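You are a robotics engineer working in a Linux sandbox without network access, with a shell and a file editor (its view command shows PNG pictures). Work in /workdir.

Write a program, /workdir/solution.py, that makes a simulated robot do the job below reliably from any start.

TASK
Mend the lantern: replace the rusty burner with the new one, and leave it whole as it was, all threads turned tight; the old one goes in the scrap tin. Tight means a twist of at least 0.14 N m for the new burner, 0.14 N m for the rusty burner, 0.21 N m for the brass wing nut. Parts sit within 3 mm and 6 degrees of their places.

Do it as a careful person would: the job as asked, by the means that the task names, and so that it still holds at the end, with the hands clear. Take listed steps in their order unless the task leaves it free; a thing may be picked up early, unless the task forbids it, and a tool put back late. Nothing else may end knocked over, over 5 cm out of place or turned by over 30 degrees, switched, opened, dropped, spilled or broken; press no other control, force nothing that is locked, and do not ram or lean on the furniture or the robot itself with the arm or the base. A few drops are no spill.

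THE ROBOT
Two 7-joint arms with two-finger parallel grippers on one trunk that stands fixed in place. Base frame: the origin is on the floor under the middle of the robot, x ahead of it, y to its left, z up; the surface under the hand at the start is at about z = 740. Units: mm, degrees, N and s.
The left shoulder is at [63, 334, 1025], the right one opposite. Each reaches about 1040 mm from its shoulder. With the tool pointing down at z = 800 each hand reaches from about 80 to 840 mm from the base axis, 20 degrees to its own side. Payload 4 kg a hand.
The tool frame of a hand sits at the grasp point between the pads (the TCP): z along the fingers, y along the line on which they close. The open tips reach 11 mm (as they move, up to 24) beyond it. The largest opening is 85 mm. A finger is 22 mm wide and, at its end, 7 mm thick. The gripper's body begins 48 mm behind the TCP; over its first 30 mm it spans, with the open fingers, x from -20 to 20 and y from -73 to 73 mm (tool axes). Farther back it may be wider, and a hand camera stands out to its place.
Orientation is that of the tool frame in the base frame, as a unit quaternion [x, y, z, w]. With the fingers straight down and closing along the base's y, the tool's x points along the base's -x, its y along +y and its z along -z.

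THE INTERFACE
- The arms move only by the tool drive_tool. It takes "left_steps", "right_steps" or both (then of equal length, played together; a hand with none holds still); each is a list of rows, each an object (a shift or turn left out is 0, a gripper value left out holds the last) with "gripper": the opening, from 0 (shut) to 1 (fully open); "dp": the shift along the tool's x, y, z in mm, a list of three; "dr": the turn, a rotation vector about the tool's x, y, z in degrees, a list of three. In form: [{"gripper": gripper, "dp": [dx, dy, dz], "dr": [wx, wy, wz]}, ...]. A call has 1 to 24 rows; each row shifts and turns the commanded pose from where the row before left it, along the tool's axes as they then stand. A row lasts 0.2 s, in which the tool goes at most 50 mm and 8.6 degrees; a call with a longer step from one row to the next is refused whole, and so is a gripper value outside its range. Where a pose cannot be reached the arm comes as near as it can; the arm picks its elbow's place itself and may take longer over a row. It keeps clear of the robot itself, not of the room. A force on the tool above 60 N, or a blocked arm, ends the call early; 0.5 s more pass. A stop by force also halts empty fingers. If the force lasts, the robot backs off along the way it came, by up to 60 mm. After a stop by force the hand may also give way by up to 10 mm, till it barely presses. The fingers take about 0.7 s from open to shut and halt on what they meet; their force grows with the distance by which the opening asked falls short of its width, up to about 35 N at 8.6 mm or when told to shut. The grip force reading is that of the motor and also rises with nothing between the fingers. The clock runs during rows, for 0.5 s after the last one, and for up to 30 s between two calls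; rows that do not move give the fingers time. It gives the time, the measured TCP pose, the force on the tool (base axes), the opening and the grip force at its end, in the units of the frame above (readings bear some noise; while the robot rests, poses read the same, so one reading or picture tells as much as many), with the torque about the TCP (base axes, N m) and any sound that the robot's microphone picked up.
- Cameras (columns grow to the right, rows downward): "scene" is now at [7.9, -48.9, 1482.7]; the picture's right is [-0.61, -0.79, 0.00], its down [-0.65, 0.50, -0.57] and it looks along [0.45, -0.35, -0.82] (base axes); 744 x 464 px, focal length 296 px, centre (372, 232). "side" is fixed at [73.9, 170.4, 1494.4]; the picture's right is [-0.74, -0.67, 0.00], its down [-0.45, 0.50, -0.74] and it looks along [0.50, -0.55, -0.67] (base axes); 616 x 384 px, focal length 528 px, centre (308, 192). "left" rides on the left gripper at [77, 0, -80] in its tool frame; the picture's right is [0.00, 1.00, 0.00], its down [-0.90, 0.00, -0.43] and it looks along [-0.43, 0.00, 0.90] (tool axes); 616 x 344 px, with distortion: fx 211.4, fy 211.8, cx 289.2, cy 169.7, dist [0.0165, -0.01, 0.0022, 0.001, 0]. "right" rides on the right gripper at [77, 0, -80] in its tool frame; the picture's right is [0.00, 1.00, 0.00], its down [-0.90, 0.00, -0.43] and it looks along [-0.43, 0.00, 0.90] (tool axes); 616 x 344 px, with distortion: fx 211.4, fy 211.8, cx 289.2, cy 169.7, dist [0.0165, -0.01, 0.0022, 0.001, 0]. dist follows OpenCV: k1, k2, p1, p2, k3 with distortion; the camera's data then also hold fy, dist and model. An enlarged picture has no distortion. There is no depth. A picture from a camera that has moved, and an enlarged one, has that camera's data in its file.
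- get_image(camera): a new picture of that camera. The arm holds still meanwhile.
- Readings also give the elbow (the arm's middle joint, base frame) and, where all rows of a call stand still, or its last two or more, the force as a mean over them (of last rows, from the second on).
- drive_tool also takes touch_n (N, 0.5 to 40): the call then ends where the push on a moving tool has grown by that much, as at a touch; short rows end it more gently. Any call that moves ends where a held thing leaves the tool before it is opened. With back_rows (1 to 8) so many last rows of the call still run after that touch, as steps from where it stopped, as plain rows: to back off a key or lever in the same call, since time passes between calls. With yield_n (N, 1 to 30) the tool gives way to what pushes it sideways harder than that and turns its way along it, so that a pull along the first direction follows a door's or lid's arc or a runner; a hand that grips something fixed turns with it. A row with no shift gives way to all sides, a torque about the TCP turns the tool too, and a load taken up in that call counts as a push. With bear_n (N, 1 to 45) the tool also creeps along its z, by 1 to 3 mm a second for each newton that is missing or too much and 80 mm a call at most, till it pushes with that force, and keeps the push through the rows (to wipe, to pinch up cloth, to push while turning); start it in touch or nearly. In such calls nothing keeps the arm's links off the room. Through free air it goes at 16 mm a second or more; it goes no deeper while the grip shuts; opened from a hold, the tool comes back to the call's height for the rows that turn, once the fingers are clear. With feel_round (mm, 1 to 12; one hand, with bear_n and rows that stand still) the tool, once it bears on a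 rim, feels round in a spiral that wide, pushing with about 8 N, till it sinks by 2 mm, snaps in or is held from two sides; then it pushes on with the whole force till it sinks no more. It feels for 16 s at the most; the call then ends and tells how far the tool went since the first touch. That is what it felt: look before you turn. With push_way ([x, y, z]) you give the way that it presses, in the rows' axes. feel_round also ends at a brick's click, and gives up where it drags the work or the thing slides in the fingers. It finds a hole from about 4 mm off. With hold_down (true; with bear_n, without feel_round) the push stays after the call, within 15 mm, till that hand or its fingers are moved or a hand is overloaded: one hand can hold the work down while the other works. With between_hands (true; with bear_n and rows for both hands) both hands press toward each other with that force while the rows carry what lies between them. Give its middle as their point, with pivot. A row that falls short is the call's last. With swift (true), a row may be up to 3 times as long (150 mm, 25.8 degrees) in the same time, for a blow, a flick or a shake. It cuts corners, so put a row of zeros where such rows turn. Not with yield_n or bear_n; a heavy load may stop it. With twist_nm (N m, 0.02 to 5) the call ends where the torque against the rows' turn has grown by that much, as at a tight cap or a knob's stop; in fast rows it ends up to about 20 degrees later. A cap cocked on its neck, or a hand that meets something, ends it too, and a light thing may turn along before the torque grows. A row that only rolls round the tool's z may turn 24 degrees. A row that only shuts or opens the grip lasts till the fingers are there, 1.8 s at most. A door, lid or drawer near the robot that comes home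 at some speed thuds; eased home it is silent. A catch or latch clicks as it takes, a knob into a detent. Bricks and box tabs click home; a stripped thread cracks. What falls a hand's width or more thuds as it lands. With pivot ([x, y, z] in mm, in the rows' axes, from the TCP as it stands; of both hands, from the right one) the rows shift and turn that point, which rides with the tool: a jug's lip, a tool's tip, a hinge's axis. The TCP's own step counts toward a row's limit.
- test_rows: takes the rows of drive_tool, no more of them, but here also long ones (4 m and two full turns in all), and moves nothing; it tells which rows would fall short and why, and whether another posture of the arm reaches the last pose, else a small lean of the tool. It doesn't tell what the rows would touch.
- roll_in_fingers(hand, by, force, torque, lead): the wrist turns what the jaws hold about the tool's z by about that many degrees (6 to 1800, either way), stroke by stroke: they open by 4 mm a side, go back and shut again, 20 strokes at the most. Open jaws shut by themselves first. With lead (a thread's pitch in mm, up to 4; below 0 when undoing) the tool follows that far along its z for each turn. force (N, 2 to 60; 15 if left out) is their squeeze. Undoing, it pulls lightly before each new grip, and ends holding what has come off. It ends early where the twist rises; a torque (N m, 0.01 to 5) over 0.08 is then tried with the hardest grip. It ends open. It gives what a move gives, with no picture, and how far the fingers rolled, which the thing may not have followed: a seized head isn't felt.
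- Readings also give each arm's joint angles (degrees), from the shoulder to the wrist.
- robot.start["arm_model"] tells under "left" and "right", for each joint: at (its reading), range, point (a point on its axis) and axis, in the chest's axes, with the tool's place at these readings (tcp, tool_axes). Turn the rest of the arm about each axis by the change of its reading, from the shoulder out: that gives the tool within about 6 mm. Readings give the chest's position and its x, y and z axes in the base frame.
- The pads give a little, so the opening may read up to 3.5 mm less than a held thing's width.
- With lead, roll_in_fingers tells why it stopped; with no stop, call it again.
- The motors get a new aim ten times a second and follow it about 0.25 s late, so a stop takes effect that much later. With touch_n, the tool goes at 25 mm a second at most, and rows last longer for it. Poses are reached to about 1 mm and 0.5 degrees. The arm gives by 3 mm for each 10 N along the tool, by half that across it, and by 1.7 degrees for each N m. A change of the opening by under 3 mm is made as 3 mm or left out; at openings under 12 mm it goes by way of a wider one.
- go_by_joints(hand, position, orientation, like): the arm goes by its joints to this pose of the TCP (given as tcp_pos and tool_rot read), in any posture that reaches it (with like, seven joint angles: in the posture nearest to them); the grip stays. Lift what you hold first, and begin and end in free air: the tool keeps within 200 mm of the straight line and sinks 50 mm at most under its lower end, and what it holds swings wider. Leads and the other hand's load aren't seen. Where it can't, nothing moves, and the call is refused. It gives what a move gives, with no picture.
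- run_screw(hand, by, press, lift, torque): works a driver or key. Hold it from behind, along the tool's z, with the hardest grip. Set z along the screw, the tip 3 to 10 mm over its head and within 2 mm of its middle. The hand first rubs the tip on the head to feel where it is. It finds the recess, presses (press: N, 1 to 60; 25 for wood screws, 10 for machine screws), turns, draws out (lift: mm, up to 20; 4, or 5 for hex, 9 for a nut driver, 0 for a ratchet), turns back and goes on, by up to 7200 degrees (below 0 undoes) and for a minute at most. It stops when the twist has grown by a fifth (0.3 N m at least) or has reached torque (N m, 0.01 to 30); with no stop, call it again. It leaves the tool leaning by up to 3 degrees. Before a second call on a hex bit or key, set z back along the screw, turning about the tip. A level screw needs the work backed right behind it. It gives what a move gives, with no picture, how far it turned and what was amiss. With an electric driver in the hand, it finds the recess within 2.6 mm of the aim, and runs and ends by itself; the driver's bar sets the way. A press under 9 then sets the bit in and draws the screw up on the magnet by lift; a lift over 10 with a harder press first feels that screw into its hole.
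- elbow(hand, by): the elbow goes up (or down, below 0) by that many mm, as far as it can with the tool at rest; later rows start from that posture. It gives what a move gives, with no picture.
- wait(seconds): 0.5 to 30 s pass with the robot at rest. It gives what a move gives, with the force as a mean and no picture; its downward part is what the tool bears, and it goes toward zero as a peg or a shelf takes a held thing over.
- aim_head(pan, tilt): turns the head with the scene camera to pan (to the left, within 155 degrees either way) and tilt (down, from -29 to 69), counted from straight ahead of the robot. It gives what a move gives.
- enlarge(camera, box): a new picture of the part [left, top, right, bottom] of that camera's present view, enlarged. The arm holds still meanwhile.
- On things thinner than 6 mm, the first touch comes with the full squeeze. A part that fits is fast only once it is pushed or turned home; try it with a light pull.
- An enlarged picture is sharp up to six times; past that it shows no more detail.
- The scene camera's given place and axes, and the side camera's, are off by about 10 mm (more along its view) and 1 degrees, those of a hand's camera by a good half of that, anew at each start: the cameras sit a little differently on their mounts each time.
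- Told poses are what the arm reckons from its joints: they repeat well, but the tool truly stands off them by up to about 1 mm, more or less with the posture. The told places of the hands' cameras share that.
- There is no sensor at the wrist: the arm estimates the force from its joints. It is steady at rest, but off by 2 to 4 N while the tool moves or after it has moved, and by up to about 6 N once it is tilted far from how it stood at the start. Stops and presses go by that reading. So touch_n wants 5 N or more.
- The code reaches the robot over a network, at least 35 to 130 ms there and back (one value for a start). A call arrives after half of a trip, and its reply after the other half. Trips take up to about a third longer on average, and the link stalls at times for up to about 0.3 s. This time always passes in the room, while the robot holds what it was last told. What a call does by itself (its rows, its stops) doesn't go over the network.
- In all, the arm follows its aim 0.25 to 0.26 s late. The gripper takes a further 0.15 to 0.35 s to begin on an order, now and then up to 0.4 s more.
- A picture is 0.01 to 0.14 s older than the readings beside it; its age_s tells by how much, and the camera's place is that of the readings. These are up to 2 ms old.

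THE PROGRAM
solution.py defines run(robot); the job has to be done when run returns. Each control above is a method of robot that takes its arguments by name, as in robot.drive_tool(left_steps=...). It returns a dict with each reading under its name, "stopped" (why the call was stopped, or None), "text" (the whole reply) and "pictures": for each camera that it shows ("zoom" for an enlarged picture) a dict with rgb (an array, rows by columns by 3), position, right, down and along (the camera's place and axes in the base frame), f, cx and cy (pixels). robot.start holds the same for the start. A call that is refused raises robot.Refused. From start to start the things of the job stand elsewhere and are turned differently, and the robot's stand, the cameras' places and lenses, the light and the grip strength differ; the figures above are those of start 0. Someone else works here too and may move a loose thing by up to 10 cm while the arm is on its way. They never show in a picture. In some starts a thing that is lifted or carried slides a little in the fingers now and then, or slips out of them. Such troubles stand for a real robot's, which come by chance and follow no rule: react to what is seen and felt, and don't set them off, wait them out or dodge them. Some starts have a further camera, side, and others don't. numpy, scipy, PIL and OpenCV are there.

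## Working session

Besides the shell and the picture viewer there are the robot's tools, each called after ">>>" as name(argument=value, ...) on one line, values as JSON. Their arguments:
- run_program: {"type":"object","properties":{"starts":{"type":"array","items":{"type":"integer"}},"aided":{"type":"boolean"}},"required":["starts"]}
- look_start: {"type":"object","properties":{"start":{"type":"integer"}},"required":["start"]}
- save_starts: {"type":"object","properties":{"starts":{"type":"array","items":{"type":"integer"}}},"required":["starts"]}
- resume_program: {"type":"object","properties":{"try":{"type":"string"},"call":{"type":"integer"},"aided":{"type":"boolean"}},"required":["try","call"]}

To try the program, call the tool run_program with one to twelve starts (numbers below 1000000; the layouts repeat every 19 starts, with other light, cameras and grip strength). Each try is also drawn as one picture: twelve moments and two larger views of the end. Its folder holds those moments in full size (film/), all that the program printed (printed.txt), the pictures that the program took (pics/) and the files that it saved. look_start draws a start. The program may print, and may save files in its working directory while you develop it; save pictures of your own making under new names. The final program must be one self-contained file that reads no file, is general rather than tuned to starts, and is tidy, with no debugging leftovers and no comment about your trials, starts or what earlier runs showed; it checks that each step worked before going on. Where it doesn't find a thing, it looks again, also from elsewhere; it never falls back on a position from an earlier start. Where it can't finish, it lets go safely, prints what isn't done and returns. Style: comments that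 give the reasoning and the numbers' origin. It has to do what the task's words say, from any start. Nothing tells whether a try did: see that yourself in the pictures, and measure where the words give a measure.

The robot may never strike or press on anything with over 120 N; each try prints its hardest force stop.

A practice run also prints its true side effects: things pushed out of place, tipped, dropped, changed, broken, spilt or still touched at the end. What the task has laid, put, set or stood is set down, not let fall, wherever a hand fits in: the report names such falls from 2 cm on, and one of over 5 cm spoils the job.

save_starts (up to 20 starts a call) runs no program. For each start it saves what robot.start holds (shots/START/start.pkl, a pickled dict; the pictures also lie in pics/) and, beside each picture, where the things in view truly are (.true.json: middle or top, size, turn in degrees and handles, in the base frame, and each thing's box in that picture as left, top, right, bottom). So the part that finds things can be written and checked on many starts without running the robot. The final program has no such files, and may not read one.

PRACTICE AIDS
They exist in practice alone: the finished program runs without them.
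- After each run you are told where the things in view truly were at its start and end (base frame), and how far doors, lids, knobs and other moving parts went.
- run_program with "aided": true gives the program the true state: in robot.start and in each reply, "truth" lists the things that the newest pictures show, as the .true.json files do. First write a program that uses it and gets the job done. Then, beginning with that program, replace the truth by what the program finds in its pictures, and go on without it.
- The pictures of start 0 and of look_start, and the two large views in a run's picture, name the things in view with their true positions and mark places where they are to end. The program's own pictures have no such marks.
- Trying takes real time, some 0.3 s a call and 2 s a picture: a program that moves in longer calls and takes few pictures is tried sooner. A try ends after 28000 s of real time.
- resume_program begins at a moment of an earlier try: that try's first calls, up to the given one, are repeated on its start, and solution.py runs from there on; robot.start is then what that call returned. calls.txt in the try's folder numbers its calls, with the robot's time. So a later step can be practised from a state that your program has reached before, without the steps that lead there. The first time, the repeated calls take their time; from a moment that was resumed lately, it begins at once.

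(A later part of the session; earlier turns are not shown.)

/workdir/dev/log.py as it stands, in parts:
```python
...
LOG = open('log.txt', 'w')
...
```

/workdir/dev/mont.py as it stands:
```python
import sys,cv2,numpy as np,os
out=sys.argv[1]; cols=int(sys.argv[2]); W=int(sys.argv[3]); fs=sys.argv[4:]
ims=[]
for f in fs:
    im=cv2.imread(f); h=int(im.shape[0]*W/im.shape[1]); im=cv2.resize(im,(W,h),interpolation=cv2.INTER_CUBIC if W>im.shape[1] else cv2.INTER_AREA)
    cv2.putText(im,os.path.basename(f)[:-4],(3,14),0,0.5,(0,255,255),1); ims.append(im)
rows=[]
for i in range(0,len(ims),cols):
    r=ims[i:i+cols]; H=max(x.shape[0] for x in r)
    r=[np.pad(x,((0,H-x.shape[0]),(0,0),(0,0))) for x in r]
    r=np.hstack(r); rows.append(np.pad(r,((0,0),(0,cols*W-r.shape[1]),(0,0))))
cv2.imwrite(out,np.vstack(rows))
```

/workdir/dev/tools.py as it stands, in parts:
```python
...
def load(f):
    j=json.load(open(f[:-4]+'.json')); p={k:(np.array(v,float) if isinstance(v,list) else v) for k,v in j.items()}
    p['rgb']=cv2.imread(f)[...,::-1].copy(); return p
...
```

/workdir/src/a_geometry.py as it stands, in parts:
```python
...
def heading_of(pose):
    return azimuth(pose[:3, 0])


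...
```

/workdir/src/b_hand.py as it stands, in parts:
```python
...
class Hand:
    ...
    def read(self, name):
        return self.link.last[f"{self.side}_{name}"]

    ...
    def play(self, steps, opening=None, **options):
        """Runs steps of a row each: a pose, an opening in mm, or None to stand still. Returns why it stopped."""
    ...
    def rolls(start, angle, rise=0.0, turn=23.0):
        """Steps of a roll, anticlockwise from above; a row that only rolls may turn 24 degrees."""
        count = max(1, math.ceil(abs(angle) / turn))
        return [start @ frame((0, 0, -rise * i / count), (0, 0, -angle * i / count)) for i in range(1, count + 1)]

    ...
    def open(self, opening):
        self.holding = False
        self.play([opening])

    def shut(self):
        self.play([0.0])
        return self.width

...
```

```bash
cd /workdir; grep -n "tighten_nut\|nut twist" runs/034_start3/log.txt | cut -c1-260 | tail -16;  grep -n "tighten_burner\|burner twist" runs/034_start21/log.txt | cut -c1-260 | tail -30
```

```text
406:377 t848 tighten_nut R8 [599.0 -161.3 915.7] b-46 F[2 -2 2] Tz-0.06 w13.9 J71,-29 e1260 |nut 599 -161 898 y-46 t0 |tank 541 -145 820 y-16 t0 
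407:378 t853 tighten_nut/stroke_back R16 [598.5 -161.0 915.5] b134 F[3 1 3] Tz-0.11 w13.9 J-62,86 e1273 |nut 599 -161 898 y-46 t0 |tank 541 -145 820 y-16 t0 
408:379 t856 tighten_nut R8 [599.0 -161.2 915.3] b-46 F[1 -3 1] Tz-0.05 w13.9 J73,-28 e1254 |nut 599 -161 898 y134 t0 |tank 541 -145 820 y-16 t0 
409:380 t861 tighten_nut/stroke_back R16 [599.0 -161.3 914.5] b134 F[2 -0 0] Tz-0.06 w13.9 J-60,87 e1276 |nut 599 -161 898 y134 t0 |tank 541 -145 820 y-16 t0 
410:381 t864 tighten_nut R8 [598.8 -160.8 914.3] b-46 F[-0 -4 -0] Tz-0.04 w13.9 J75,-28 e1247 |nut 599 -161 897 y-46 t0 |tank 542 -145 820 y-16 t0 
411:382 t870 tighten_nut/stroke_back R16 [598.5 -161.1 913.8] b134 F[2 1 2] Tz0.04 w13.9 J-58,87 e1282 |nut 599 -161 897 y-46 t0 |tank 542 -145 820 y-16 t0 
412:383 t873 tighten_nut R8 [598.8 -161.0 913.8] b-46 F[3 -3 1] Tz0.01 w13.9 J77,-27 e1242 |nut 599 -161 897 y135 t0 |tank 542 -145 820 y-16 t0 
413:384 t878 tighten_nut/stroke_back R16 [598.2 -160.9 913.9] b134 F[2 -0 1] Tz-0.08 w13.9 J-57,88 e1286 |nut 599 -161 897 y135 t0 |tank 542 -145 820 y-16 t0 
414:385 t881 tighten_nut R8 [599.4 -161.6 913.6] b-46 F[1 -2 0] Tz-0.07 w13.9 J78,-26 e1236 |nut 599 -161 896 y-45 t0 |tank 542 -145 820 y-16 t0 
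415:386 t886 tighten_nut/stroke_back R16 [598.7 -161.1 913.2] b134 F[2 0 1] Tz-0.14 w13.9 J-54,89 e1291 |nut 599 -161 896 y-44 t0 |tank 542 -145 820 y-16 t0 
416:387 t890 tighten_nut R18 [599.1 -161.4 912.9] b-46 F[2 -1 2] Tz-0.11 w13.9 J-12,-70 e1342 |nut 599 -161 896 y137 t0 |tank 542 -145 820 y-16 t0 
417:388 t896 tighten_nut/stroke_back R16 [598.6 -160.9 912.6] b134 F[1 0 2] Tz-0.01 w13.9 J-56,89 e1287 |nut 599 -161 896 y137 t0 |tank 542 -145 820 y-16 t0 
418:389 t899 tighten_nut R18 [598.7 -161.3 912.6] b66 F[2 -1 1] Tz-0.15 w12.8 J-40,28 e1316 |nut 599 -161 896 y89 t0 |tank 541 -145 820 y-16 t0 ['stopped in row 8 (right hand): the torque grew by the amount asked; the commanded pose is now the measured one']
419:390 t900 tighten_nut/open R1 [599.3 -160.8 912.5] b67 F[1 -1 1] Tz-0.07 w20.0 J-40,29 e1315 |nut 599 -161 896 y89 t0 |tank 541 -145 820 y-16 t0 
420:   # nut twist 2227.50 -0.15 -0.07
421:391 t901 tighten_nut R2 [598.5 -160.8 939.9] b67 F[-1 0 1] Tz-0.16 w20.0 J-41,30 e1324 |nut 599 -161 896 y89 t0 |tank 541 -145 820 y-16 t0 
256:245 t577 tighten_burner/stroke_back R8 [542.3 -142.5 816.5] b35 F[-0 -1 2] Tz-0.19 w34.1 J-57,-25 e1259 |burner 541 -143 802 y3 t0 |tank 541 -143 820 y-15 t0 
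257:246 t580 tighten_burner R9 [540.6 -142.1 815.6] b-42 F[-2 0 2] Tz-0.27 w33.2 J-39,-92 e1302 |burner 541 -143 802 y-55 t0 |tank 541 -143 820 y-15 t0 ['stopped in row 8 (right hand): the torque grew by the amount asked; the commanded pose is now the measured
258:247 t581 tighten_burner/open R1 [541.4 -142.5 816.0] b-42 F[-1 1 1] Tz-0.11 w42.5 J-39,-92 e1302 |burner 541 -143 802 y-55 t0 |tank 541 -143 820 y-15 t0 
259:   # burner twist 917.78 -0.27 -0.11
260:248 t584 tighten_burner/stroke_back R7 [541.0 -143.1 815.7] b36 F[1 -2 0] Tz-0.09 w34.1 J-66,-29 e1226 |burner 541 -143 802 y-55 t0 |tank 541 -143 820 y-15 t0 
261:249 t586 tighten_burner R9 [540.3 -142.3 815.5] b16 F[-1 2 -0] Tz-0.32 w33.5 J-63,-47 e1237 |burner 537 -143 802 y-58 t0 |tank 537 -143 820 y-19 t0 ['stopped in row 4 (right hand): the torque grew by the amount asked; the commanded pose is now the measured
262:250 t587 tighten_burner/open R1 [540.1 -142.5 815.6] b16 F[-1 1 -0] Tz0.01 w42.5 J-63,-47 e1238 |burner 537 -143 802 y-58 t0 |tank 537 -143 820 y-19 t0 
263:   # burner twist 936.25 -0.32 0.01
264:251 t590 tighten_burner/stroke_back R4 [539.5 -142.0 815.8] b35 F[1 2 2] Tz-0.08 w34.1 J-74,-34 e1193 |burner 537 -143 802 y-58 t0 |tank 537 -143 820 y-19 t0 
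265:252 t591 tighten_burner R9 [538.9 -142.9 815.3] b10 F[3 3 -1] Tz-0.21 w33.5 J-70,-58 e1210 |burner 536 -143 802 y-62 t0 |tank 536 -143 820 y-21 t0 ['stopped in row 3 (right hand): the torque grew by the amount asked; the commanded pose is now the measured 
266:253 t592 tighten_burner/open R1 [538.4 -142.7 815.7] b10 F[1 2 -0] Tz-0.08 w42.5 J-71,-57 e1210 |burner 536 -143 802 y-62 t0 |tank 536 -143 820 y-21 t0 
267:   # burner twist 961.73 -0.21 -0.08
268:254 t595 tighten_burner/stroke_back R5 [537.6 -142.2 814.8] b36 F[-1 2 0] Tz0.02 w33.5 J-76,-34 e1185 |burner 536 -143 802 y-62 t0 |tank 536 -143 820 y-21 t0 
269:255 t599 tighten_burner R9 [536.1 -146.1 814.4] b-52 F[-0 1 1] Tz-0.25 w33.2 J-62,-115 e1243 |burner 534 -144 802 y-63 t0 |tank 534 -144 820 y-23 t0 ['stopped in row 8 (right hand): the torque grew by the amount asked; the commanded pose is now the measure
270:256 t600 tighten_burner/open R1 [536.9 -146.2 814.6] b-51 F[1 1 1] Tz-0.15 w42.5 J-62,-114 e1242 |burner 534 -144 802 y-63 t0 |tank 534 -144 820 y-23 t0 
271:   # burner twist 1048.42 -0.25 -0.15
272:257 t604 tighten_burner/stroke_back R7 [535.0 -143.3 815.1] b36 F[-2 5 1] Tz0.02 w33.5 J-76,-34 e1184 |burner 534 -144 802 y-63 t0 |tank 534 -144 820 y-23 t0 
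273:258 t607 tighten_burner R9 [533.8 -148.7 813.8] b-59 F[1 2 -1] Tz-0.20 w33.5 J-62,-123 e1240 |burner 531 -145 802 y-69 t0 |tank 531 -145 820 y-30 t0 ['stopped in row 9 (right hand): the torque grew by the amount asked; the commanded pose is now the measure
274:259 t608 tighten_burner/open R1 [534.7 -149.2 814.4] b-59 F[1 2 -2] Tz-0.04 w42.5 J-62,-122 e1241 |burner 531 -145 802 y-69 t0 |tank 531 -145 820 y-30 t0 
275:   # burner twist 1142.74 -0.20 -0.04
276:260 t613 tighten_burner/stroke_back R8 [531.4 -144.7 814.8] b35 F[-4 7 1] Tz-0.04 w33.5 J-78,-35 e1176 |burner 531 -145 802 y-69 t0 |tank 531 -145 820 y-30 t0 
277:261 t614 tighten_burner R9 [531.5 -144.6 814.5] b28 F[1 3 1] Tz-0.22 w34.1 J-77,-42 e1182 |burner 531 -145 802 y-62 t0 |tank 531 -145 820 y-30 t0 ['stopped in row 3 (right hand): the torque grew by the amount asked; the commanded pose is now the measured o
278:262 t615 tighten_burner/open R1 [531.0 -145.4 815.0] b29 F[-0 0 1] Tz-0.16 w42.8 J-77,-41 e1182 |burner 531 -145 802 y-62 t0 |tank 531 -145 820 y-30 t0 
279:   # burner twist 1149.50 -0.22 -0.16
280:263 t617 tighten_burner/stroke_back R4 [531.2 -144.9 814.8] b35 F[2 -0 1] Tz-0.01 w33.5 J-77,-35 e1180 |burner 531 -145 802 y-62 t0 |tank 531 -145 820 y-30 t0 
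281:264 t619 tighten_burner R9 [530.6 -144.5 814.6] b-8 F[4 2 0] Tz-0.17 w34.1 J-72,-76 e1206 |burner 525 -144 802 y-72 t0 |tank 525 -144 820 y-36 t0 ['stopped in row 5 (right hand): the torque grew by the amount asked; the commanded pose is now the measured o
282:265 t621 tighten_burner/open R1 [529.6 -144.2 815.0] b-8 F[0 1 -1] Tz0.12 w42.8 J-72,-75 e1206 |burner 525 -144 802 y-72 t0 |tank 525 -144 820 y-36 t0 
283:   # burner twist 1192.29 -0.17 0.12
284:266 t622 tighten_burner R2 [529.8 -144.5 814.4] b-50 F[0 1 0] Tz-0.01 w42.8 J-43,-102 e1295 |burner 525 -144 802 y-72 t0 |tank 525 -144 820 y-36 t0 
285:267 t623 tighten_burner R3 [529.1 -144.6 855.7] b-50 F[0 1 -1] Tz-0.27 w42.8 J-45,-100 e1314 |tank 525 -144 820 y-36 t0 |tank 525 -144 820 y-36 t0 
```

```bash
cd /workdir; grep -l roll_in_fingers runs/*/calls.txt; grep -h roll_in_fingers runs/*/calls.txt | cut -c1-250 | head; for r in $(grep -l roll_in_fingers runs/*/calls.txt); do d=$(dirname $r); echo $d; grep -i -B1 -A3 "roll" $d/printed.txt | cut -c1-300 | head -30; done; tail -5 runs/034_start3/calls.txt | cut -c1-200
```

```text
runs/005_start0/calls.txt
84 224.4 s roll_in_fingers
runs/005_start0
at t223 [522.9 -210.9 911.7] y-93.2 l [0.6 -0.3] F [4.7 1.6 8.8] T [-0.38 0.34 -0.06] w 30.9 3.4 J7 104.5    |tank 543 -282 821 y-69.0 t1 |nut 521 -226 896 y-68.0 t1 |nut 564 -337 898 y110.0 t1
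roll t224 [521.5 -210.8 910.3] y-93.1 l [0.1 -0.1] F [1.0 2.0 0.1] T [-0.35 0.24 0.14] w 29.2 21.1 J7 104.6 the grip shut on nothing {'fingers rolled': 0.0, 'strokes': 0}  |tank 544 -281 820 y-67.0 t0 |nut 520 -226 896 y-67.0 t0 |nut 567 -336 896 y112.0 t0
t: 224.4
left_tcp_pos: [401.1, 300.0, 1150.1]
left_tool_rot: [0.0, 1.0, 0.0, 0.0]
407 924.7 s drive_tool
408 926.8 s drive_tool
409 928.1 s drive_tool
410 928.1 s enlarge
411 931.3 s drive_tool
```

```bash
cd /workdir; grep -n "undo_burner" runs/034_start3/log.txt | cut -c1-230 | head -14; grep -n "undo_nut" runs/034_start3/log.txt | cut -c1-230 | head -10; python -c "
import pickle
s=pickle.load(open('runs/034_start3/shots.pkl','rb'))
for t in s[0]['truth']: print(t)
print(s[0]['cam'])
print(len(s))
for d in s: print(d['call'],d['where'],d['name'],d['args']['box'])
"
```

```text
178:177 t411 undo_burner/over_lantern/travel R11 [541.6 -145.0 854.2] b-50 F[1 -0 -0] Tz0.04 w42.3 J-14,-80 e1347 |tank 542 -144 820 y-15 t0 |tank 542 -144 820 y-15 t0 
181:180 t412 undo_burner R1 [541.8 -143.4 853.3] b-50 F[1 -0 -1] Tz0.02 w42.3 J-14,-80 e1347 |tank 542 -144 820 y-15 t0 |tank 542 -144 820 y-15 t0 
182:181 t414 undo_burner R8 [541.1 -144.1 816.3] b-50 F[1 -1 1] Tz0.06 w42.3 J-15,-82 e1331 |burner 542 -144 802 y-15 t0 |tank 542 -144 820 y-15 t0 
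183:182 t417 undo_burner/stroke_back R4 [541.9 -143.5 816.7] b-70 F[-0 1 -0] Tz-0.09 w33.9 J-1,-92 e1336 |burner 542 -144 802 y-15 t0 |tank 542 -144 820 y-15 t0 
184:183 t420 undo_burner R10 [541.5 -144.3 817.5] b40 F[-4 -2 2] Tz-0.11 w33.1 J-30,-2 e1318 |burner 542 -144 803 y95 t0 |tank 542 -144 820 y-15 t0 
185:184 t425 undo_burner/stroke_back R8 [542.2 -144.0 817.6] b-70 F[2 -1 3] Tz-0.18 w33.6 J52,-56 e1287 |burner 542 -144 803 y96 t0 |tank 542 -144 820 y-15 t0 
186:185 t426 undo_burner R5 [542.0 -144.1 818.2] b40 F[-0 -1 4] Tz-0.08 w33.6 J-30,-2 e1319 |burner 542 -144 803 y-154 t0 |tank 542 -144 820 y-15 t0 
187:186 t431 undo_burner/stroke_back R8 [542.2 -144.0 817.8] b-70 F[2 0 3] Tz-0.15 w33.6 J51,-56 e1288 |burner 542 -144 803 y-154 t0 |tank 542 -144 820 y-15 t0 
188:187 t433 undo_burner R5 [542.1 -144.0 818.7] b40 F[1 -1 1] Tz-0.17 w33.6 J-29,-2 e1320 |burner 542 -144 804 y-44 t0 |tank 542 -144 820 y-15 t0 
189:188 t437 undo_burner/stroke_back R8 [541.9 -143.1 818.7] b-70 F[1 1 3] Tz-0.01 w33.9 J51,-56 e1287 |burner 542 -144 804 y-44 t0 |tank 542 -144 820 y-15 t0 
190:189 t439 undo_burner R5 [541.6 -144.3 819.5] b40 F[-2 -2 2] Tz-0.31 w33.9 J-30,-3 e1319 |burner 542 -144 804 y66 t0 |tank 542 -144 820 y-15 t0 
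191:190 t442 undo_burner/stroke_back R8 [542.2 -143.9 819.1] b-70 F[-0 -1 3] Tz-0.12 w33.9 J51,-56 e1288 |burner 542 -144 804 y67 t0 |tank 542 -144 820 y-15 t0 
192:191 t444 undo_burner R5 [542.1 -143.9 819.9] b40 F[-0 -0 1] Tz-0.07 w33.9 J-30,-2 e1320 |burner 542 -144 805 y177 t0 |tank 542 -144 820 y-15 t0 
193:192 t448 undo_burner/stroke_back R8 [542.2 -143.6 819.9] b-70 F[2 -2 3] Tz-0.04 w33.9 J51,-56 e1288 |burner 542 -144 805 y177 t0 |tank 542 -144 820 y-15 t0 
54:54 t96 undo_nut/over_lantern/travel R3 [483.7 -124.7 939.7] b-15 F[0 -0 1] Tz0.07 w22.9 J-24,-53 e1391 |nut 484 -126 896 y-15 t0 |tank 542 -142 820 y-15 t0 
57:57 t97 undo_nut R1 [483.6 -124.6 939.7] b-15 F[0 -0 1] Tz0.07 w22.9 J-24,-53 e1391 |nut 484 -126 896 y-15 t0 |tank 542 -142 820 y-15 t0 
58:58 t97 undo_nut/close_on R1 [484.4 -126.8 939.9] b-15 F[1 -0 -0] Tz-0.02 w22.9 J-24,-52 e1391 |nut 484 -126 896 y-15 t0 |tank 542 -142 820 y-15 t0 
59:59 t99 undo_nut/close_on R6 [484.2 -126.2 912.3] b-15 F[0 -0 2] Tz0.02 w22.9 J-24,-53 e1384 |nut 484 -126 896 y-15 t0 |tank 542 -142 820 y-15 t0 
60:60 t100 undo_nut/close_on/shut R1 [484.1 -126.1 912.7] b-15 F[2 -0 1] Tz-0.01 w13.9 J-24,-53 e1385 |nut 484 -126 896 y-15 t0 |tank 542 -142 820 y-15 t0 
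61:61 t103 undo_nut R7 [483.4 -126.8 913.1] b135 F[-6 -1 1] Tz-0.13 w13.9 J-91,58 e1215 |nut 484 -127 896 y134 t0 |tank 542 -142 820 y-15 t0 
62:62 t109 undo_nut/stroke_back R16 [483.7 -127.1 912.5] b-45 F[-3 -0 0] Tz0.09 w13.9 J40,-49 e1376 |nut 484 -127 896 y135 t0 |tank 542 -142 820 y-15 t0 
63:63 t112 undo_nut R8 [484.1 -127.5 912.8] b135 F[-2 -3 1] Tz-0.02 w13.9 J-72,68 e1301 |nut 484 -127 897 y-46 t0 |tank 542 -142 820 y-15 t0 
64:64 t118 undo_nut/stroke_back R16 [483.3 -126.9 913.4] b-45 F[-1 -3 -0] Tz0.05 w13.9 J63,-36 e1341 |nut 484 -127 897 y-46 t0 |tank 542 -142 820 y-15 t0 
65:65 t120 undo_nut R8 [484.1 -127.7 913.6] b135 F[-1 -4 0] Tz-0.12 w13.9 J-74,66 e1293 |nut 484 -127 897 y133 t0 |tank 542 -142 820 y-15 t0 
{'name': 'lantern tank', 'centre': [695.0, -171.0, 820.0], 'size': [144.0, 144.0, 159.0], 'yaw': -50.0, 'tilt': 0, 'foot_top_z': [740.0, 899.0]}
{'name': 'globe cup', 'centre': [695.0, -171.0, 805.0], 'size': [54.0, 54.0, 13.0], 'yaw': -50.0, 'tilt': 0, 'foot_top_z': [799.0, 812.0]}
{'name': 'glass globe', 'centre': [695.0, -171.0, 842.0], 'size': [56.0, 56.0, 82.0], 'yaw': -50.0, 'tilt': 0, 'foot_top_z': [801.0, 883.0]}
{'name': 'lantern hood', 'centre': [695.0, -171.0, 913.0], 'size': [144.0, 62.0, 73.0], 'yaw': -50.0, 'tilt': 0, 'foot_top_z': [876.0, 950.0]}
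{'name': 'new burner', 'centre': [656.0, -18.0, 759.0], 'size': [34.0, 34.0, 38.0], 'yaw': -176.0, 'tilt': 0, 'foot_top_z': [740.0, 778.0]}
{'name': 'brass wing nut', 'centre': [657.0, -125.0, 896.0], 'size': [31.0, 14.0, 20.0], 'yaw': -50.0, 'tilt': 0, 'foot_top_z': [886.0, 906.0]}
{'name': 'brass wing nut', 'centre': [734.0, -217.0, 896.0], 'size': [31.0, 14.0, 20.0], 'yaw': -50.0, 'tilt': 0, 'foot_top_z': [886.0, 906.0]}
{'name': 'rusty burner', 'centre': [695.0, -171.0, 802.0], 'size': [34.0, 34.0, 38.0], 'yaw': -50.0, 'tilt': 0, 'foot_top_z': [783.0, 821.0]}
{'name': 'scrap tin', 'top': [625.0, -400.0, 744.0], 'size': [124.0, 94.0], 'yaw': -90.0}
{'name': 'fork bracket', 'centre': [560.0, 342.0, 802.0], 'size': [61.0, 40.0, 124.0], 'yaw': -90.0, 'tilt': 0, 'foot_top_z': [740.0, 864.0]}
{'name': 'fork bracket', 'centre': [635.0, 343.0, 802.0], 'size': [61.0, 40.0, 124.0], 'yaw': -90.0, 'tilt': 0, 'foot_top_z': [740.0, 864.0]}
{'name': 'scrap tin', 'centre': [625.0, -400.0, 757.0], 'size': [130.0, 100.0, 35.0], 'yaw': -90.0, 'tilt': 0, 'foot_top_z': [740.0, 775.0]}
{'position': array([ 410.1, -137.1, 1180. ]), 'right': array([0.4073, 0.9134, 0.001 ]), 'down': array([ 0.8252, -0.3684,  0.4283]), 'along': array([ 0.3916, -0.1735, -0.9036]), 'f': 200.8, 'cx': 285.4, 'cy': 173.5, 'age_s': 0.02}
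58
3 survey/survey/shoot None [0, 0, 616, 344]
5 survey/survey/shoot new [0, 0, 616, 344]
7 survey/survey/shoot new [0, 0, 616, 344]
9 survey/survey/shoot new [0, 0, 616, 344]
12 survey/calibrate/shoot None [119, 58, 349, 267]
15 survey/calibrate/shoot None [113, 39, 351, 256]
18 survey/calibrate/shoot None [228, 39, 463, 257]
21 survey/calibrate/shoot None [230, 58, 456, 267]
25 find/on_bench/shoot new [231, 130, 344, 249]
34 find/on_bench/shoot new [232, 130, 344, 248]
36 find/on_bench/shoot lantern [141, 40, 436, 306]
45 find/on_bench/shoot lantern [141, 42, 433, 306]
55 over_lantern/on_lantern/shoot near nut [147, 0, 429, 221]
56 over_lantern/on_lantern/shoot near nut [247, 147, 334, 238]
95 find/on_bench/shoot near nut [234, 137, 343, 246]
98 over_lantern/on_lantern/shoot far nut [185, 107, 392, 320]
99 over_lantern/on_lantern/shoot far nut [245, 147, 332, 238]
137 find/on_bench/shoot far nut [233, 137, 342, 245]
140 over_lantern/on_lantern/shoot hood [189, 57, 387, 245]
141 over_lantern/on_lantern/shoot hood [156, 57, 423, 299]
150 find/on_bench/shoot hood [154, 57, 421, 298]
152 over_lantern/on_lantern/shoot globe [148, 57, 427, 307]
153 over_lantern/on_lantern/shoot globe [224, 110, 351, 256]
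158 lift_off/cup_stays/shoot globe [226, 113, 351, 249]
164 find/on_bench/shoot globe [215, 102, 364, 261]
166 over_lantern/on_lantern/shoot cup [0, 57, 616, 344]
167 over_lantern/on_lantern/shoot cup [227, 139, 353, 257]
176 find/on_bench/shoot cup [214, 129, 361, 265]
178 over_lantern/on_lantern/shoot rusty [30, 58, 535, 344]
179 over_lantern/on_lantern/shoot rusty [242, 138, 332, 241]
209 find/on_bench/shoot rusty [232, 129, 345, 249]
212 find/on_bench/shoot new [232, 129, 345, 248]
218 put_on/in_hand/shoot new [232, 147, 346, 297]
222 put_on/in_hand/shoot new [231, 147, 346, 297]
265 on_lantern/shoot new [39, 59, 527, 344]
266 on_lantern/shoot new [243, 137, 332, 238]
270 find/on_bench/shoot cup [215, 130, 363, 266]
277 put_on/in_hand/shoot cup [221, 136, 358, 279]
282 refit/on_lantern/shoot cup [0, 60, 616, 344]
283 refit/on_lantern/shoot cup [225, 143, 351, 261]
285 find/on_bench/shoot globe [213, 103, 363, 265]
291 put_on/in_hand/shoot globe [213, 111, 362, 290]
296 refit/on_lantern/shoot globe [150, 58, 430, 309]
297 refit/on_lantern/shoot globe [227, 112, 354, 258]
299 find/on_bench/shoot hood [154, 58, 422, 299]
305 put_on/in_hand/shoot hood [68, 58, 507, 344]
310 refit/on_lantern/shoot hood [191, 58, 388, 246]
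311 refit/on_lantern/shoot hood [157, 60, 422, 299]
313 find/on_bench/shoot near nut [233, 139, 342, 247]
320 put_on/in_hand/shoot near nut [239, 149, 339, 271]
351 on_lantern/shoot near nut [255, 54, 503, 276]
352 on_lantern/shoot near nut [245, 148, 333, 239]
354 find/on_bench/shoot far nut [231, 138, 340, 246]
362 put_on/in_hand/shoot far nut [235, 148, 335, 269]
393 on_lantern/shoot far nut [81, 63, 323, 283]
394 on_lantern/shoot far nut [246, 148, 332, 238]
401 find/on_bench/shoot lantern [140, 43, 436, 308]
410 find/on_bench/shoot lantern [139, 42, 434, 307]
```

```bash
cd /workdir; mkdir -p tmp; cat > tmp/x1.py <<'EOF'
self.load = None
hand.holding = False
def st(tag):
    tr = self.link.last.get('truth', [])
    b = [t for t in tr if t['name'] == 'new burner']
    k = [t for t in tr if t['name'] == 'lantern tank']
    LOG.write('   @ %s hand %.1f Tz %.2f burner %s tank %s w %.1f\n' % (tag, heading_of(hand.pose), hand.read('wrist_torque')[2], b and b[0]['yaw'], k and (k[0]['yaw'], k[0]['centre'][:2]), hand.width))
st('start')
hand.play(hand.rolls(hand.aim, -24, 0, 8) + [None, None]); st('pre')
for i in range(16):
    hand.play(hand.rolls(hand.aim, -3) + [None, None, None]); st('in%d' % i)
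hand.open(42); st('open')
hand.play([None]*3); st('open')
hand.shut(); st('shut')
for i in range(16):
    hand.play(hand.rolls(hand.aim, 2) + [None, None, None]); st('out%d' % i)
hand.open(42); st('open')
EOF
python dev/mk.py aid runs/034_start3 248 tmp/x1.py
```

```text
(no output)
```

>>> resume_program(try="034_start3", call=248, aided=true)

```text
start 3: the program ran to its end; ended at 607 s after 37 calls; force stops 0; side effects: lantern tank is still touched; picture: runs/035_start3/film.png
truly, at the start (base frame, mm): lantern tank middle [695.0, -171.0, 820.0], turned -50.0 degrees; globe cup middle [695.0, -171.0, 805.0], turned -50.0 degrees; glass globe middle [695.0, -171.0, 842.0], turned -50.0 degrees; lantern hood middle [695.0, -171.0, 913.0], turned -50.0 degrees; new burner middle [656.0, -18.0, 759.0], turned -176.0 degrees; brass wing nut middle [657.0, -125.0, 896.0], turned -50.0 degrees; brass wing nut middle [734.0, -217.0, 896.0], turned -50.0 degrees; rusty burner middle [695.0, -171.0, 802.0], turned -50.0 degrees; scrap tin top [625.0, -400.0, 744.0], turned -90.0 degrees; scrap tin middle [625.0, -400.0, 757.0], turned -90.0 degrees
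truly, at the end (base frame, mm): lantern tank middle [543.0, -144.0, 820.0], turned -15.0 degrees; globe cup middle [381.0, -450.0, 746.0], turned 15.0 degrees; glass globe middle [471.0, -309.0, 781.0], turned 15.0 degrees; lantern hood middle [390.0, -580.0, 777.0], turned -15.0 degrees; new burner middle [543.0, -144.0, 802.0], turned 111.0 degrees; brass wing nut middle [371.0, -110.0, 750.0], turned -67.0 degrees; brass wing nut middle [372.0, -220.0, 750.0], turned -36.0 degrees; rusty burner middle [626.0, -400.0, 763.0], turned -158.0 degrees; scrap tin top [625.0, -400.0, 744.0], turned -90.0 degrees; scrap tin middle [625.0, -400.0, 757.0], turned -90.0 degrees; fork bracket middle [560.0, 342.0, 802.0], turned -90.0 degrees
```

```bash
cd /workdir; grep "@" runs/035_start3/log.txt
```

```text
   @ start hand 34.9 Tz -0.05 burner 139.0 tank (-15.0, [543.0, -144.0]) w 33.6
   @ pre hand 10.9 Tz -0.04 burner 115.0 tank (-15.0, [543.0, -144.0]) w 33.6
   @ in0 hand 8.1 Tz -0.06 burner 112.0 tank (-15.0, [543.0, -144.0]) w 33.6
   @ in1 hand 4.9 Tz -0.12 burner 109.0 tank (-15.0, [543.0, -144.0]) w 33.6
   @ in2 hand 1.9 Tz -0.09 burner 106.0 tank (-15.0, [543.0, -144.0]) w 33.6
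   @ in3 hand -1.0 Tz -0.08 burner 103.0 tank (-15.0, [543.0, -144.0]) w 33.6
   @ in4 hand -4.0 Tz -0.04 burner 100.0 tank (-15.0, [543.0, -144.0]) w 33.6
   @ in5 hand -6.8 Tz 0.03 burner 98.0 tank (-15.0, [543.0, -144.0]) w 33.6
   @ in6 hand -9.6 Tz -0.02 burner 95.0 tank (-15.0, [543.0, -144.0]) w 33.6
   @ in7 hand -12.5 Tz -0.05 burner 92.0 tank (-15.0, [543.0, -144.0]) w 33.6
   @ in8 hand -15.7 Tz 0.08 burner 89.0 tank (-15.0, [543.0, -144.0]) w 33.6
   @ in9 hand -18.6 Tz 0.11 burner 86.0 tank (-15.0, [543.0, -144.0]) w 33.6
   @ in10 hand -21.7 Tz 0.13 burner 83.0 tank (-15.0, [543.0, -144.0]) w 33.6
   @ in11 hand -24.6 Tz 0.06 burner 80.0 tank (-15.0, [543.0, -144.0]) w 33.6
   @ in12 hand -27.0 Tz 0.45 burner 80.0 tank (-15.0, [543.0, -144.0]) w 33.6
   @ in13 hand -30.3 Tz 0.44 burner 79.0 tank (-15.0, [543.0, -144.0]) w 33.9
   @ in14 hand -33.4 Tz 0.28 burner 79.0 tank (-15.0, [543.0, -144.0]) w 33.9
   @ in15 hand -36.3 Tz 0.33 burner 79.0 tank (-15.0, [543.0, -144.0]) w 33.9
   @ open hand -37.1 Tz -0.07 burner 79.0 tank (-15.0, [543.0, -144.0]) w 42.9
   @ open hand -37.0 Tz -0.07 burner 79.0 tank (-15.0, [543.0, -144.0]) w 42.9
   @ shut hand -37.0 Tz -0.05 burner 79.0 tank (-15.0, [543.0, -144.0]) w 33.9
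   @ out0 hand -35.3 Tz -0.35 burner 81.0 tank (-15.0, [543.0, -144.0]) w 33.9
   @ out1 hand -33.7 Tz -0.44 burner 83.0 tank (-15.0, [543.0, -144.0]) w 33.9
   @ out2 hand -31.4 Tz -0.40 burner 85.0 tank (-15.0, [543.0, -144.0]) w 33.9
   @ out3 hand -29.4 Tz -0.31 burner 87.0 tank (-15.0, [543.0, -144.0]) w 33.9
   @ out4 hand -27.5 Tz -0.26 burner 89.0 tank (-15.0, [543.0, -144.0]) w 33.9
   @ out5 hand -25.3 Tz -0.32 burner 91.0 tank (-15.0, [543.0, -144.0]) w 33.9
   @ out6 hand -23.5 Tz -0.32 burner 93.0 tank (-15.0, [543.0, -144.0]) w 33.9
   @ out7 hand -21.2 Tz -0.26 burner 95.0 tank (-15.0, [543.0, -144.0]) w 33.9
   @ out8 hand -19.2 Tz -0.25 burner 97.0 tank (-15.0, [543.0, -144.0]) w 33.9
   @ out9 hand -17.4 Tz -0.31 burner 99.0 tank (-15.0, [543.0, -144.0]) w 33.9
   @ out10 hand -15.5 Tz -0.20 burner 101.0 tank (-15.0, [543.0, -144.0]) w 33.9
   @ out11 hand -13.3 Tz -0.17 burner 103.0 tank (-15.0, [543.0, -144.0]) w 33.9
   @ out12 hand -11.4 Tz -0.18 burner 105.0 tank (-15.0, [543.0, -144.0]) w 33.9
   @ out13 hand -9.2 Tz -0.21 burner 107.0 tank (-15.0, [543.0, -144.0]) w 33.9
   @ out14 hand -7.2 Tz -0.09 burner 109.0 tank (-15.0, [543.0, -144.0]) w 33.9
   @ out15 hand -5.2 Tz -0.09 burner 111.0 tank (-15.0, [543.0, -144.0]) w 33.9
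   @ open hand -5.2 Tz -0.09 burner 111.0 tank (-15.0, [543.0, -144.0]) w 42.3
```

```bash
cd /workdir; cat > tmp/x2.py <<'EOF'
self.load = None
hand.holding = False
def st(tag):
    tr = self.link.last.get('truth', [])
    b = sorted([t for t in tr if 'nut' in t['name']], key=lambda t: -t['centre'][0])
    k = [t for t in tr if t['name'] == 'lantern tank']
    LOG.write('   @ %s hand %.1f Tz %.2f nut %s tank %s w %.1f %s\n' % (tag, heading_of(hand.pose), hand.read('wrist_torque')[2], b and b[0]['yaw'], k and (k[0]['yaw'], k[0]['centre'][:2]), hand.width, [l for l in self.link.last['text'].split('\n') if 'sound' in l or 'crack' in l]))
st('start')
hand.play(hand.rolls(hand.aim, -15, 0, 8) + [None, None]); st('pre')
for i in range(22):
    hand.play(hand.rolls(hand.aim, -4) + [None, None, None]); st('in%d' % i)
hand.open(20); st('open')
hand.play([None]*3); st('open')
hand.shut(); st('shut')
for i in range(24):
    hand.play(hand.rolls(hand.aim, 4) + [None, None, None]); st('out%d' % i)
hand.open(20); st('open')
EOF
python dev/mk.py aid runs/034_start3 388 tmp/x2.py
```

```text
(no output)
```

>>> resume_program(try="034_start3", call=388, aided=true)

```text
start 3: the program ran to its end; ended at 966 s after 51 calls; force stops 0; side effects: lantern tank is still touched; picture: runs/036_start3/film.png
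truly, at the start (base frame, mm): lantern tank middle [695.0, -171.0, 820.0], turned -50.0 degrees; globe cup middle [695.0, -171.0, 805.0], turned -50.0 degrees; glass globe middle [695.0, -171.0, 842.0], turned -50.0 degrees; lantern hood middle [695.0, -171.0, 913.0], turned -50.0 degrees; new burner middle [656.0, -18.0, 759.0], turned -176.0 degrees; brass wing nut middle [657.0, -125.0, 896.0], turned -50.0 degrees; brass wing nut middle [734.0, -217.0, 896.0], turned -50.0 degrees; rusty burner middle [695.0, -171.0, 802.0], turned -50.0 degrees; scrap tin top [625.0, -400.0, 744.0], turned -90.0 degrees; scrap tin middle [625.0, -400.0, 757.0], turned -90.0 degrees
truly, at the end (base frame, mm): lantern tank middle [543.0, -145.0, 820.0], turned -15.0 degrees; globe cup middle [544.0, -145.0, 805.0], turned -15.0 degrees; glass globe middle [545.0, -144.0, 842.0], turned -14.0 degrees; lantern hood middle [544.0, -144.0, 913.0], turned -14.0 degrees; new burner middle [543.0, -145.0, 802.0], turned 88.0 degrees; brass wing nut middle [485.0, -130.0, 896.0], turned 96.0 degrees; brass wing nut middle [601.0, -160.0, 896.0], turned 102.0 degrees; rusty burner middle [626.0, -400.0, 763.0], turned -158.0 degrees; scrap tin top [625.0, -400.0, 744.0], turned -90.0 degrees; scrap tin middle [625.0, -400.0, 757.0], turned -90.0 degrees; lantern leaflet middle [937.0, -422.0, 873.0], turned -91.0 degrees; fork bracket middle [560.0, 342.0, 802.0], turned -90.0 degrees
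```

```bash
cd /workdir; grep "@" runs/036_start3/log.txt | cut -c5-100
```

```text
 start hand 134.4 Tz -0.01 nut 137.0 tank (-16.0, [542.0, -145.0]) w 13.9 []
 pre hand 118.9 Tz -0.03 nut 136.0 tank (-16.0, [542.0, -145.0]) w 13.3 []
 in0 hand 115.1 Tz -0.08 nut 136.0 tank (-16.0, [542.0, -145.0]) w 13.3 []
 in1 hand 111.4 Tz -0.12 nut 133.0 tank (-16.0, [542.0, -145.0]) w 12.8 []
 in2 hand 106.9 Tz 0.04 nut 129.0 tank (-16.0, [542.0, -145.0]) w 12.8 []
 in3 hand 103.3 Tz 0.05 nut 126.0 tank (-16.0, [542.0, -145.0]) w 12.8 []
 in4 hand 99.1 Tz -0.01 nut 122.0 tank (-16.0, [542.0, -145.0]) w 12.8 []
 in5 hand 95.3 Tz -0.01 nut 118.0 tank (-16.0, [542.0, -145.0]) w 12.8 []
 in6 hand 91.3 Tz 0.08 nut 115.0 tank (-16.0, [542.0, -145.0]) w 12.8 []
 in7 hand 87.4 Tz 0.06 nut 111.0 tank (-16.0, [542.0, -145.0]) w 12.8 []
 in8 hand 83.3 Tz 0.10 nut 107.0 tank (-16.0, [541.0, -145.0]) w 12.8 []
 in9 hand 79.6 Tz 0.01 nut 104.0 tank (-16.0, [541.0, -145.0]) w 13.3 []
 in10 hand 75.5 Tz 0.13 nut 100.0 tank (-16.0, [541.0, -145.0]) w 13.3 []
 in11 hand 71.6 Tz 0.33 nut 96.0 tank (-16.0, [541.0, -145.0]) w 13.3 []
 in12 hand 67.6 Tz 0.19 nut 92.0 tank (-16.0, [541.0, -145.0]) w 13.3 []
 in13 hand 63.5 Tz 0.19 nut 88.0 tank (-16.0, [541.0, -145.0]) w 13.3 []
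 in14 hand 59.7 Tz 0.11 nut 85.0 tank (-16.0, [541.0, -145.0]) w 13.3 []
 in15 hand 55.9 Tz 0.45 nut 81.0 tank (-16.0, [541.0, -145.0]) w 13.6 []
 in16 hand 51.8 Tz 0.53 nut 77.0 tank (-16.0, [541.0, -145.0]) w 13.6 []
 in17 hand 47.9 Tz 0.30 nut 73.0 tank (-16.0, [541.0, -145.0]) w 13.6 []
 in18 hand 44.3 Tz 0.60 nut 70.0 tank (-16.0, [541.0, -145.0]) w 13.6 []
 in19 hand 40.2 Tz 0.52 nut 66.0 tank (-16.0, [541.0, -145.0]) w 13.6 []
 in20 hand 36.1 Tz 0.50 nut 62.0 tank (-16.0, [541.0, -145.0]) w 13.6 []
 in21 hand 32.2 Tz 0.43 nut 58.0 tank (-16.0, [541.0, -145.0]) w 13.6 []
 open hand 32.5 Tz -0.11 nut 58.0 tank (-16.0, [541.0, -145.0]) w 20.3 []
 open hand 32.5 Tz -0.12 nut 58.0 tank (-16.0, [541.0, -145.0]) w 20.3 []
 shut hand 33.1 Tz 0.13 nut 58.0 tank (-16.0, [541.0, -145.0]) w 13.3 []
 out0 hand 34.9 Tz -0.16 nut 58.0 tank (-16.0, [541.0, -145.0]) w 12.8 []
 out1 hand 38.7 Tz -0.24 nut 58.0 tank (-16.0, [542.0, -145.0]) w 13.3 []
 out2 hand 42.7 Tz -0.23 nut 59.0 tank (-16.0, [542.0, -145.0]) w 13.3 []
 out3 hand 46.7 Tz -0.28 nut 59.0 tank (-16.0, [542.0, -145.0]) w 13.6 []
 out4 hand 50.7 Tz -0.36 nut 59.0 tank (-16.0, [542.0, -145.0]) w 13.6 []
 out5 hand 54.9 Tz -0.24 nut 59.0 tank (-16.0, [542.0, -145.0]) w 13.9 []
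 out6 hand 59.1 Tz -0.07 nut 59.0 tank (-16.0, [542.0, -145.0]) w 13.9 []
 out7 hand 63.1 Tz -0.16 nut 59.0 tank (-16.0, [542.0, -145.0]) w 13.9 []
 out8 hand 66.9 Tz -0.13 nut 59.0 tank (-16.0, [542.0, -145.0]) w 13.9 []
 out9 hand 70.9 Tz -0.03 nut 59.0 tank (-16.0, [542.0, -145.0]) w 13.6 []
 out10 hand 75.2 Tz 0.05 nut 59.0 tank (-16.0, [542.0, -145.0]) w 13.3 []
 out11 hand 78.9 Tz -0.04 nut 59.0 tank (-16.0, [542.0, -145.0]) w 13.3 []
 out12 hand 82.6 Tz -0.32 nut 59.0 tank (-16.0, [542.0, -145.0]) w 12.8 []
 out13 hand 85.9 Tz -0.47 nut 61.0 tank (-15.0, [542.0, -145.0]) w 13.6 []
 out14 hand 89.9 Tz -0.57 nut 65.0 tank (-15.0, [543.0, -145.0]) w 13.6 []
 out15 hand 94.1 Tz -0.62 nut 69.0 tank (-15.0, [543.0, -145.0]) w 13.6 []
 out16 hand 98.0 Tz -0.55 nut 73.0 tank (-15.0, [543.0, -145.0]) w 13.6 []
 out17 hand 102.1 Tz -0.43 nut 77.0 tank (-15.0, [543.0, -145.0]) w 13.6 []
 out18 hand 106.0 Tz -0.54 nut 81.0 tank (-15.0, [543.0, -145.0]) w 13.6 []
 out19 hand 110.2 Tz -0.44 nut 85.0 tank (-15.0, [543.0, -145.0]) w 13.6 []
 out20 hand 114.2 Tz -0.49 nut 89.0 tank (-15.0, [543.0, -145.0]) w 13.3 []
 out21 hand 118.3 Tz -0.39 nut 94.0 tank (-15.0, [543.0, -145.0]) w 13.3 []
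 out22 hand 122.4 Tz -0.35 nut 98.0 tank (-15.0, [543.0, -145.0]) w 13.3 []
 out23 hand 126.7 Tz -0.36 nut 102.0 tank (-15.0, [543.0, -145.0]) w 13.3 []
 open hand 126.3 Tz -0.17 nut 102.0 tank (-15.0, [543.0, -145.0]) w 20.0 []
```

```bash
cd /workdir; python dev/mont.py tmp/m1.png 4 480 $(ls runs/034_start3/pics/*_zoom.png | sed -n 1,24p); python dev/mont.py tmp/m2.png 4 480 $(ls runs/034_start3/pics/*_zoom.png | sed -n 25,58p)
```

```text
(no output)
```

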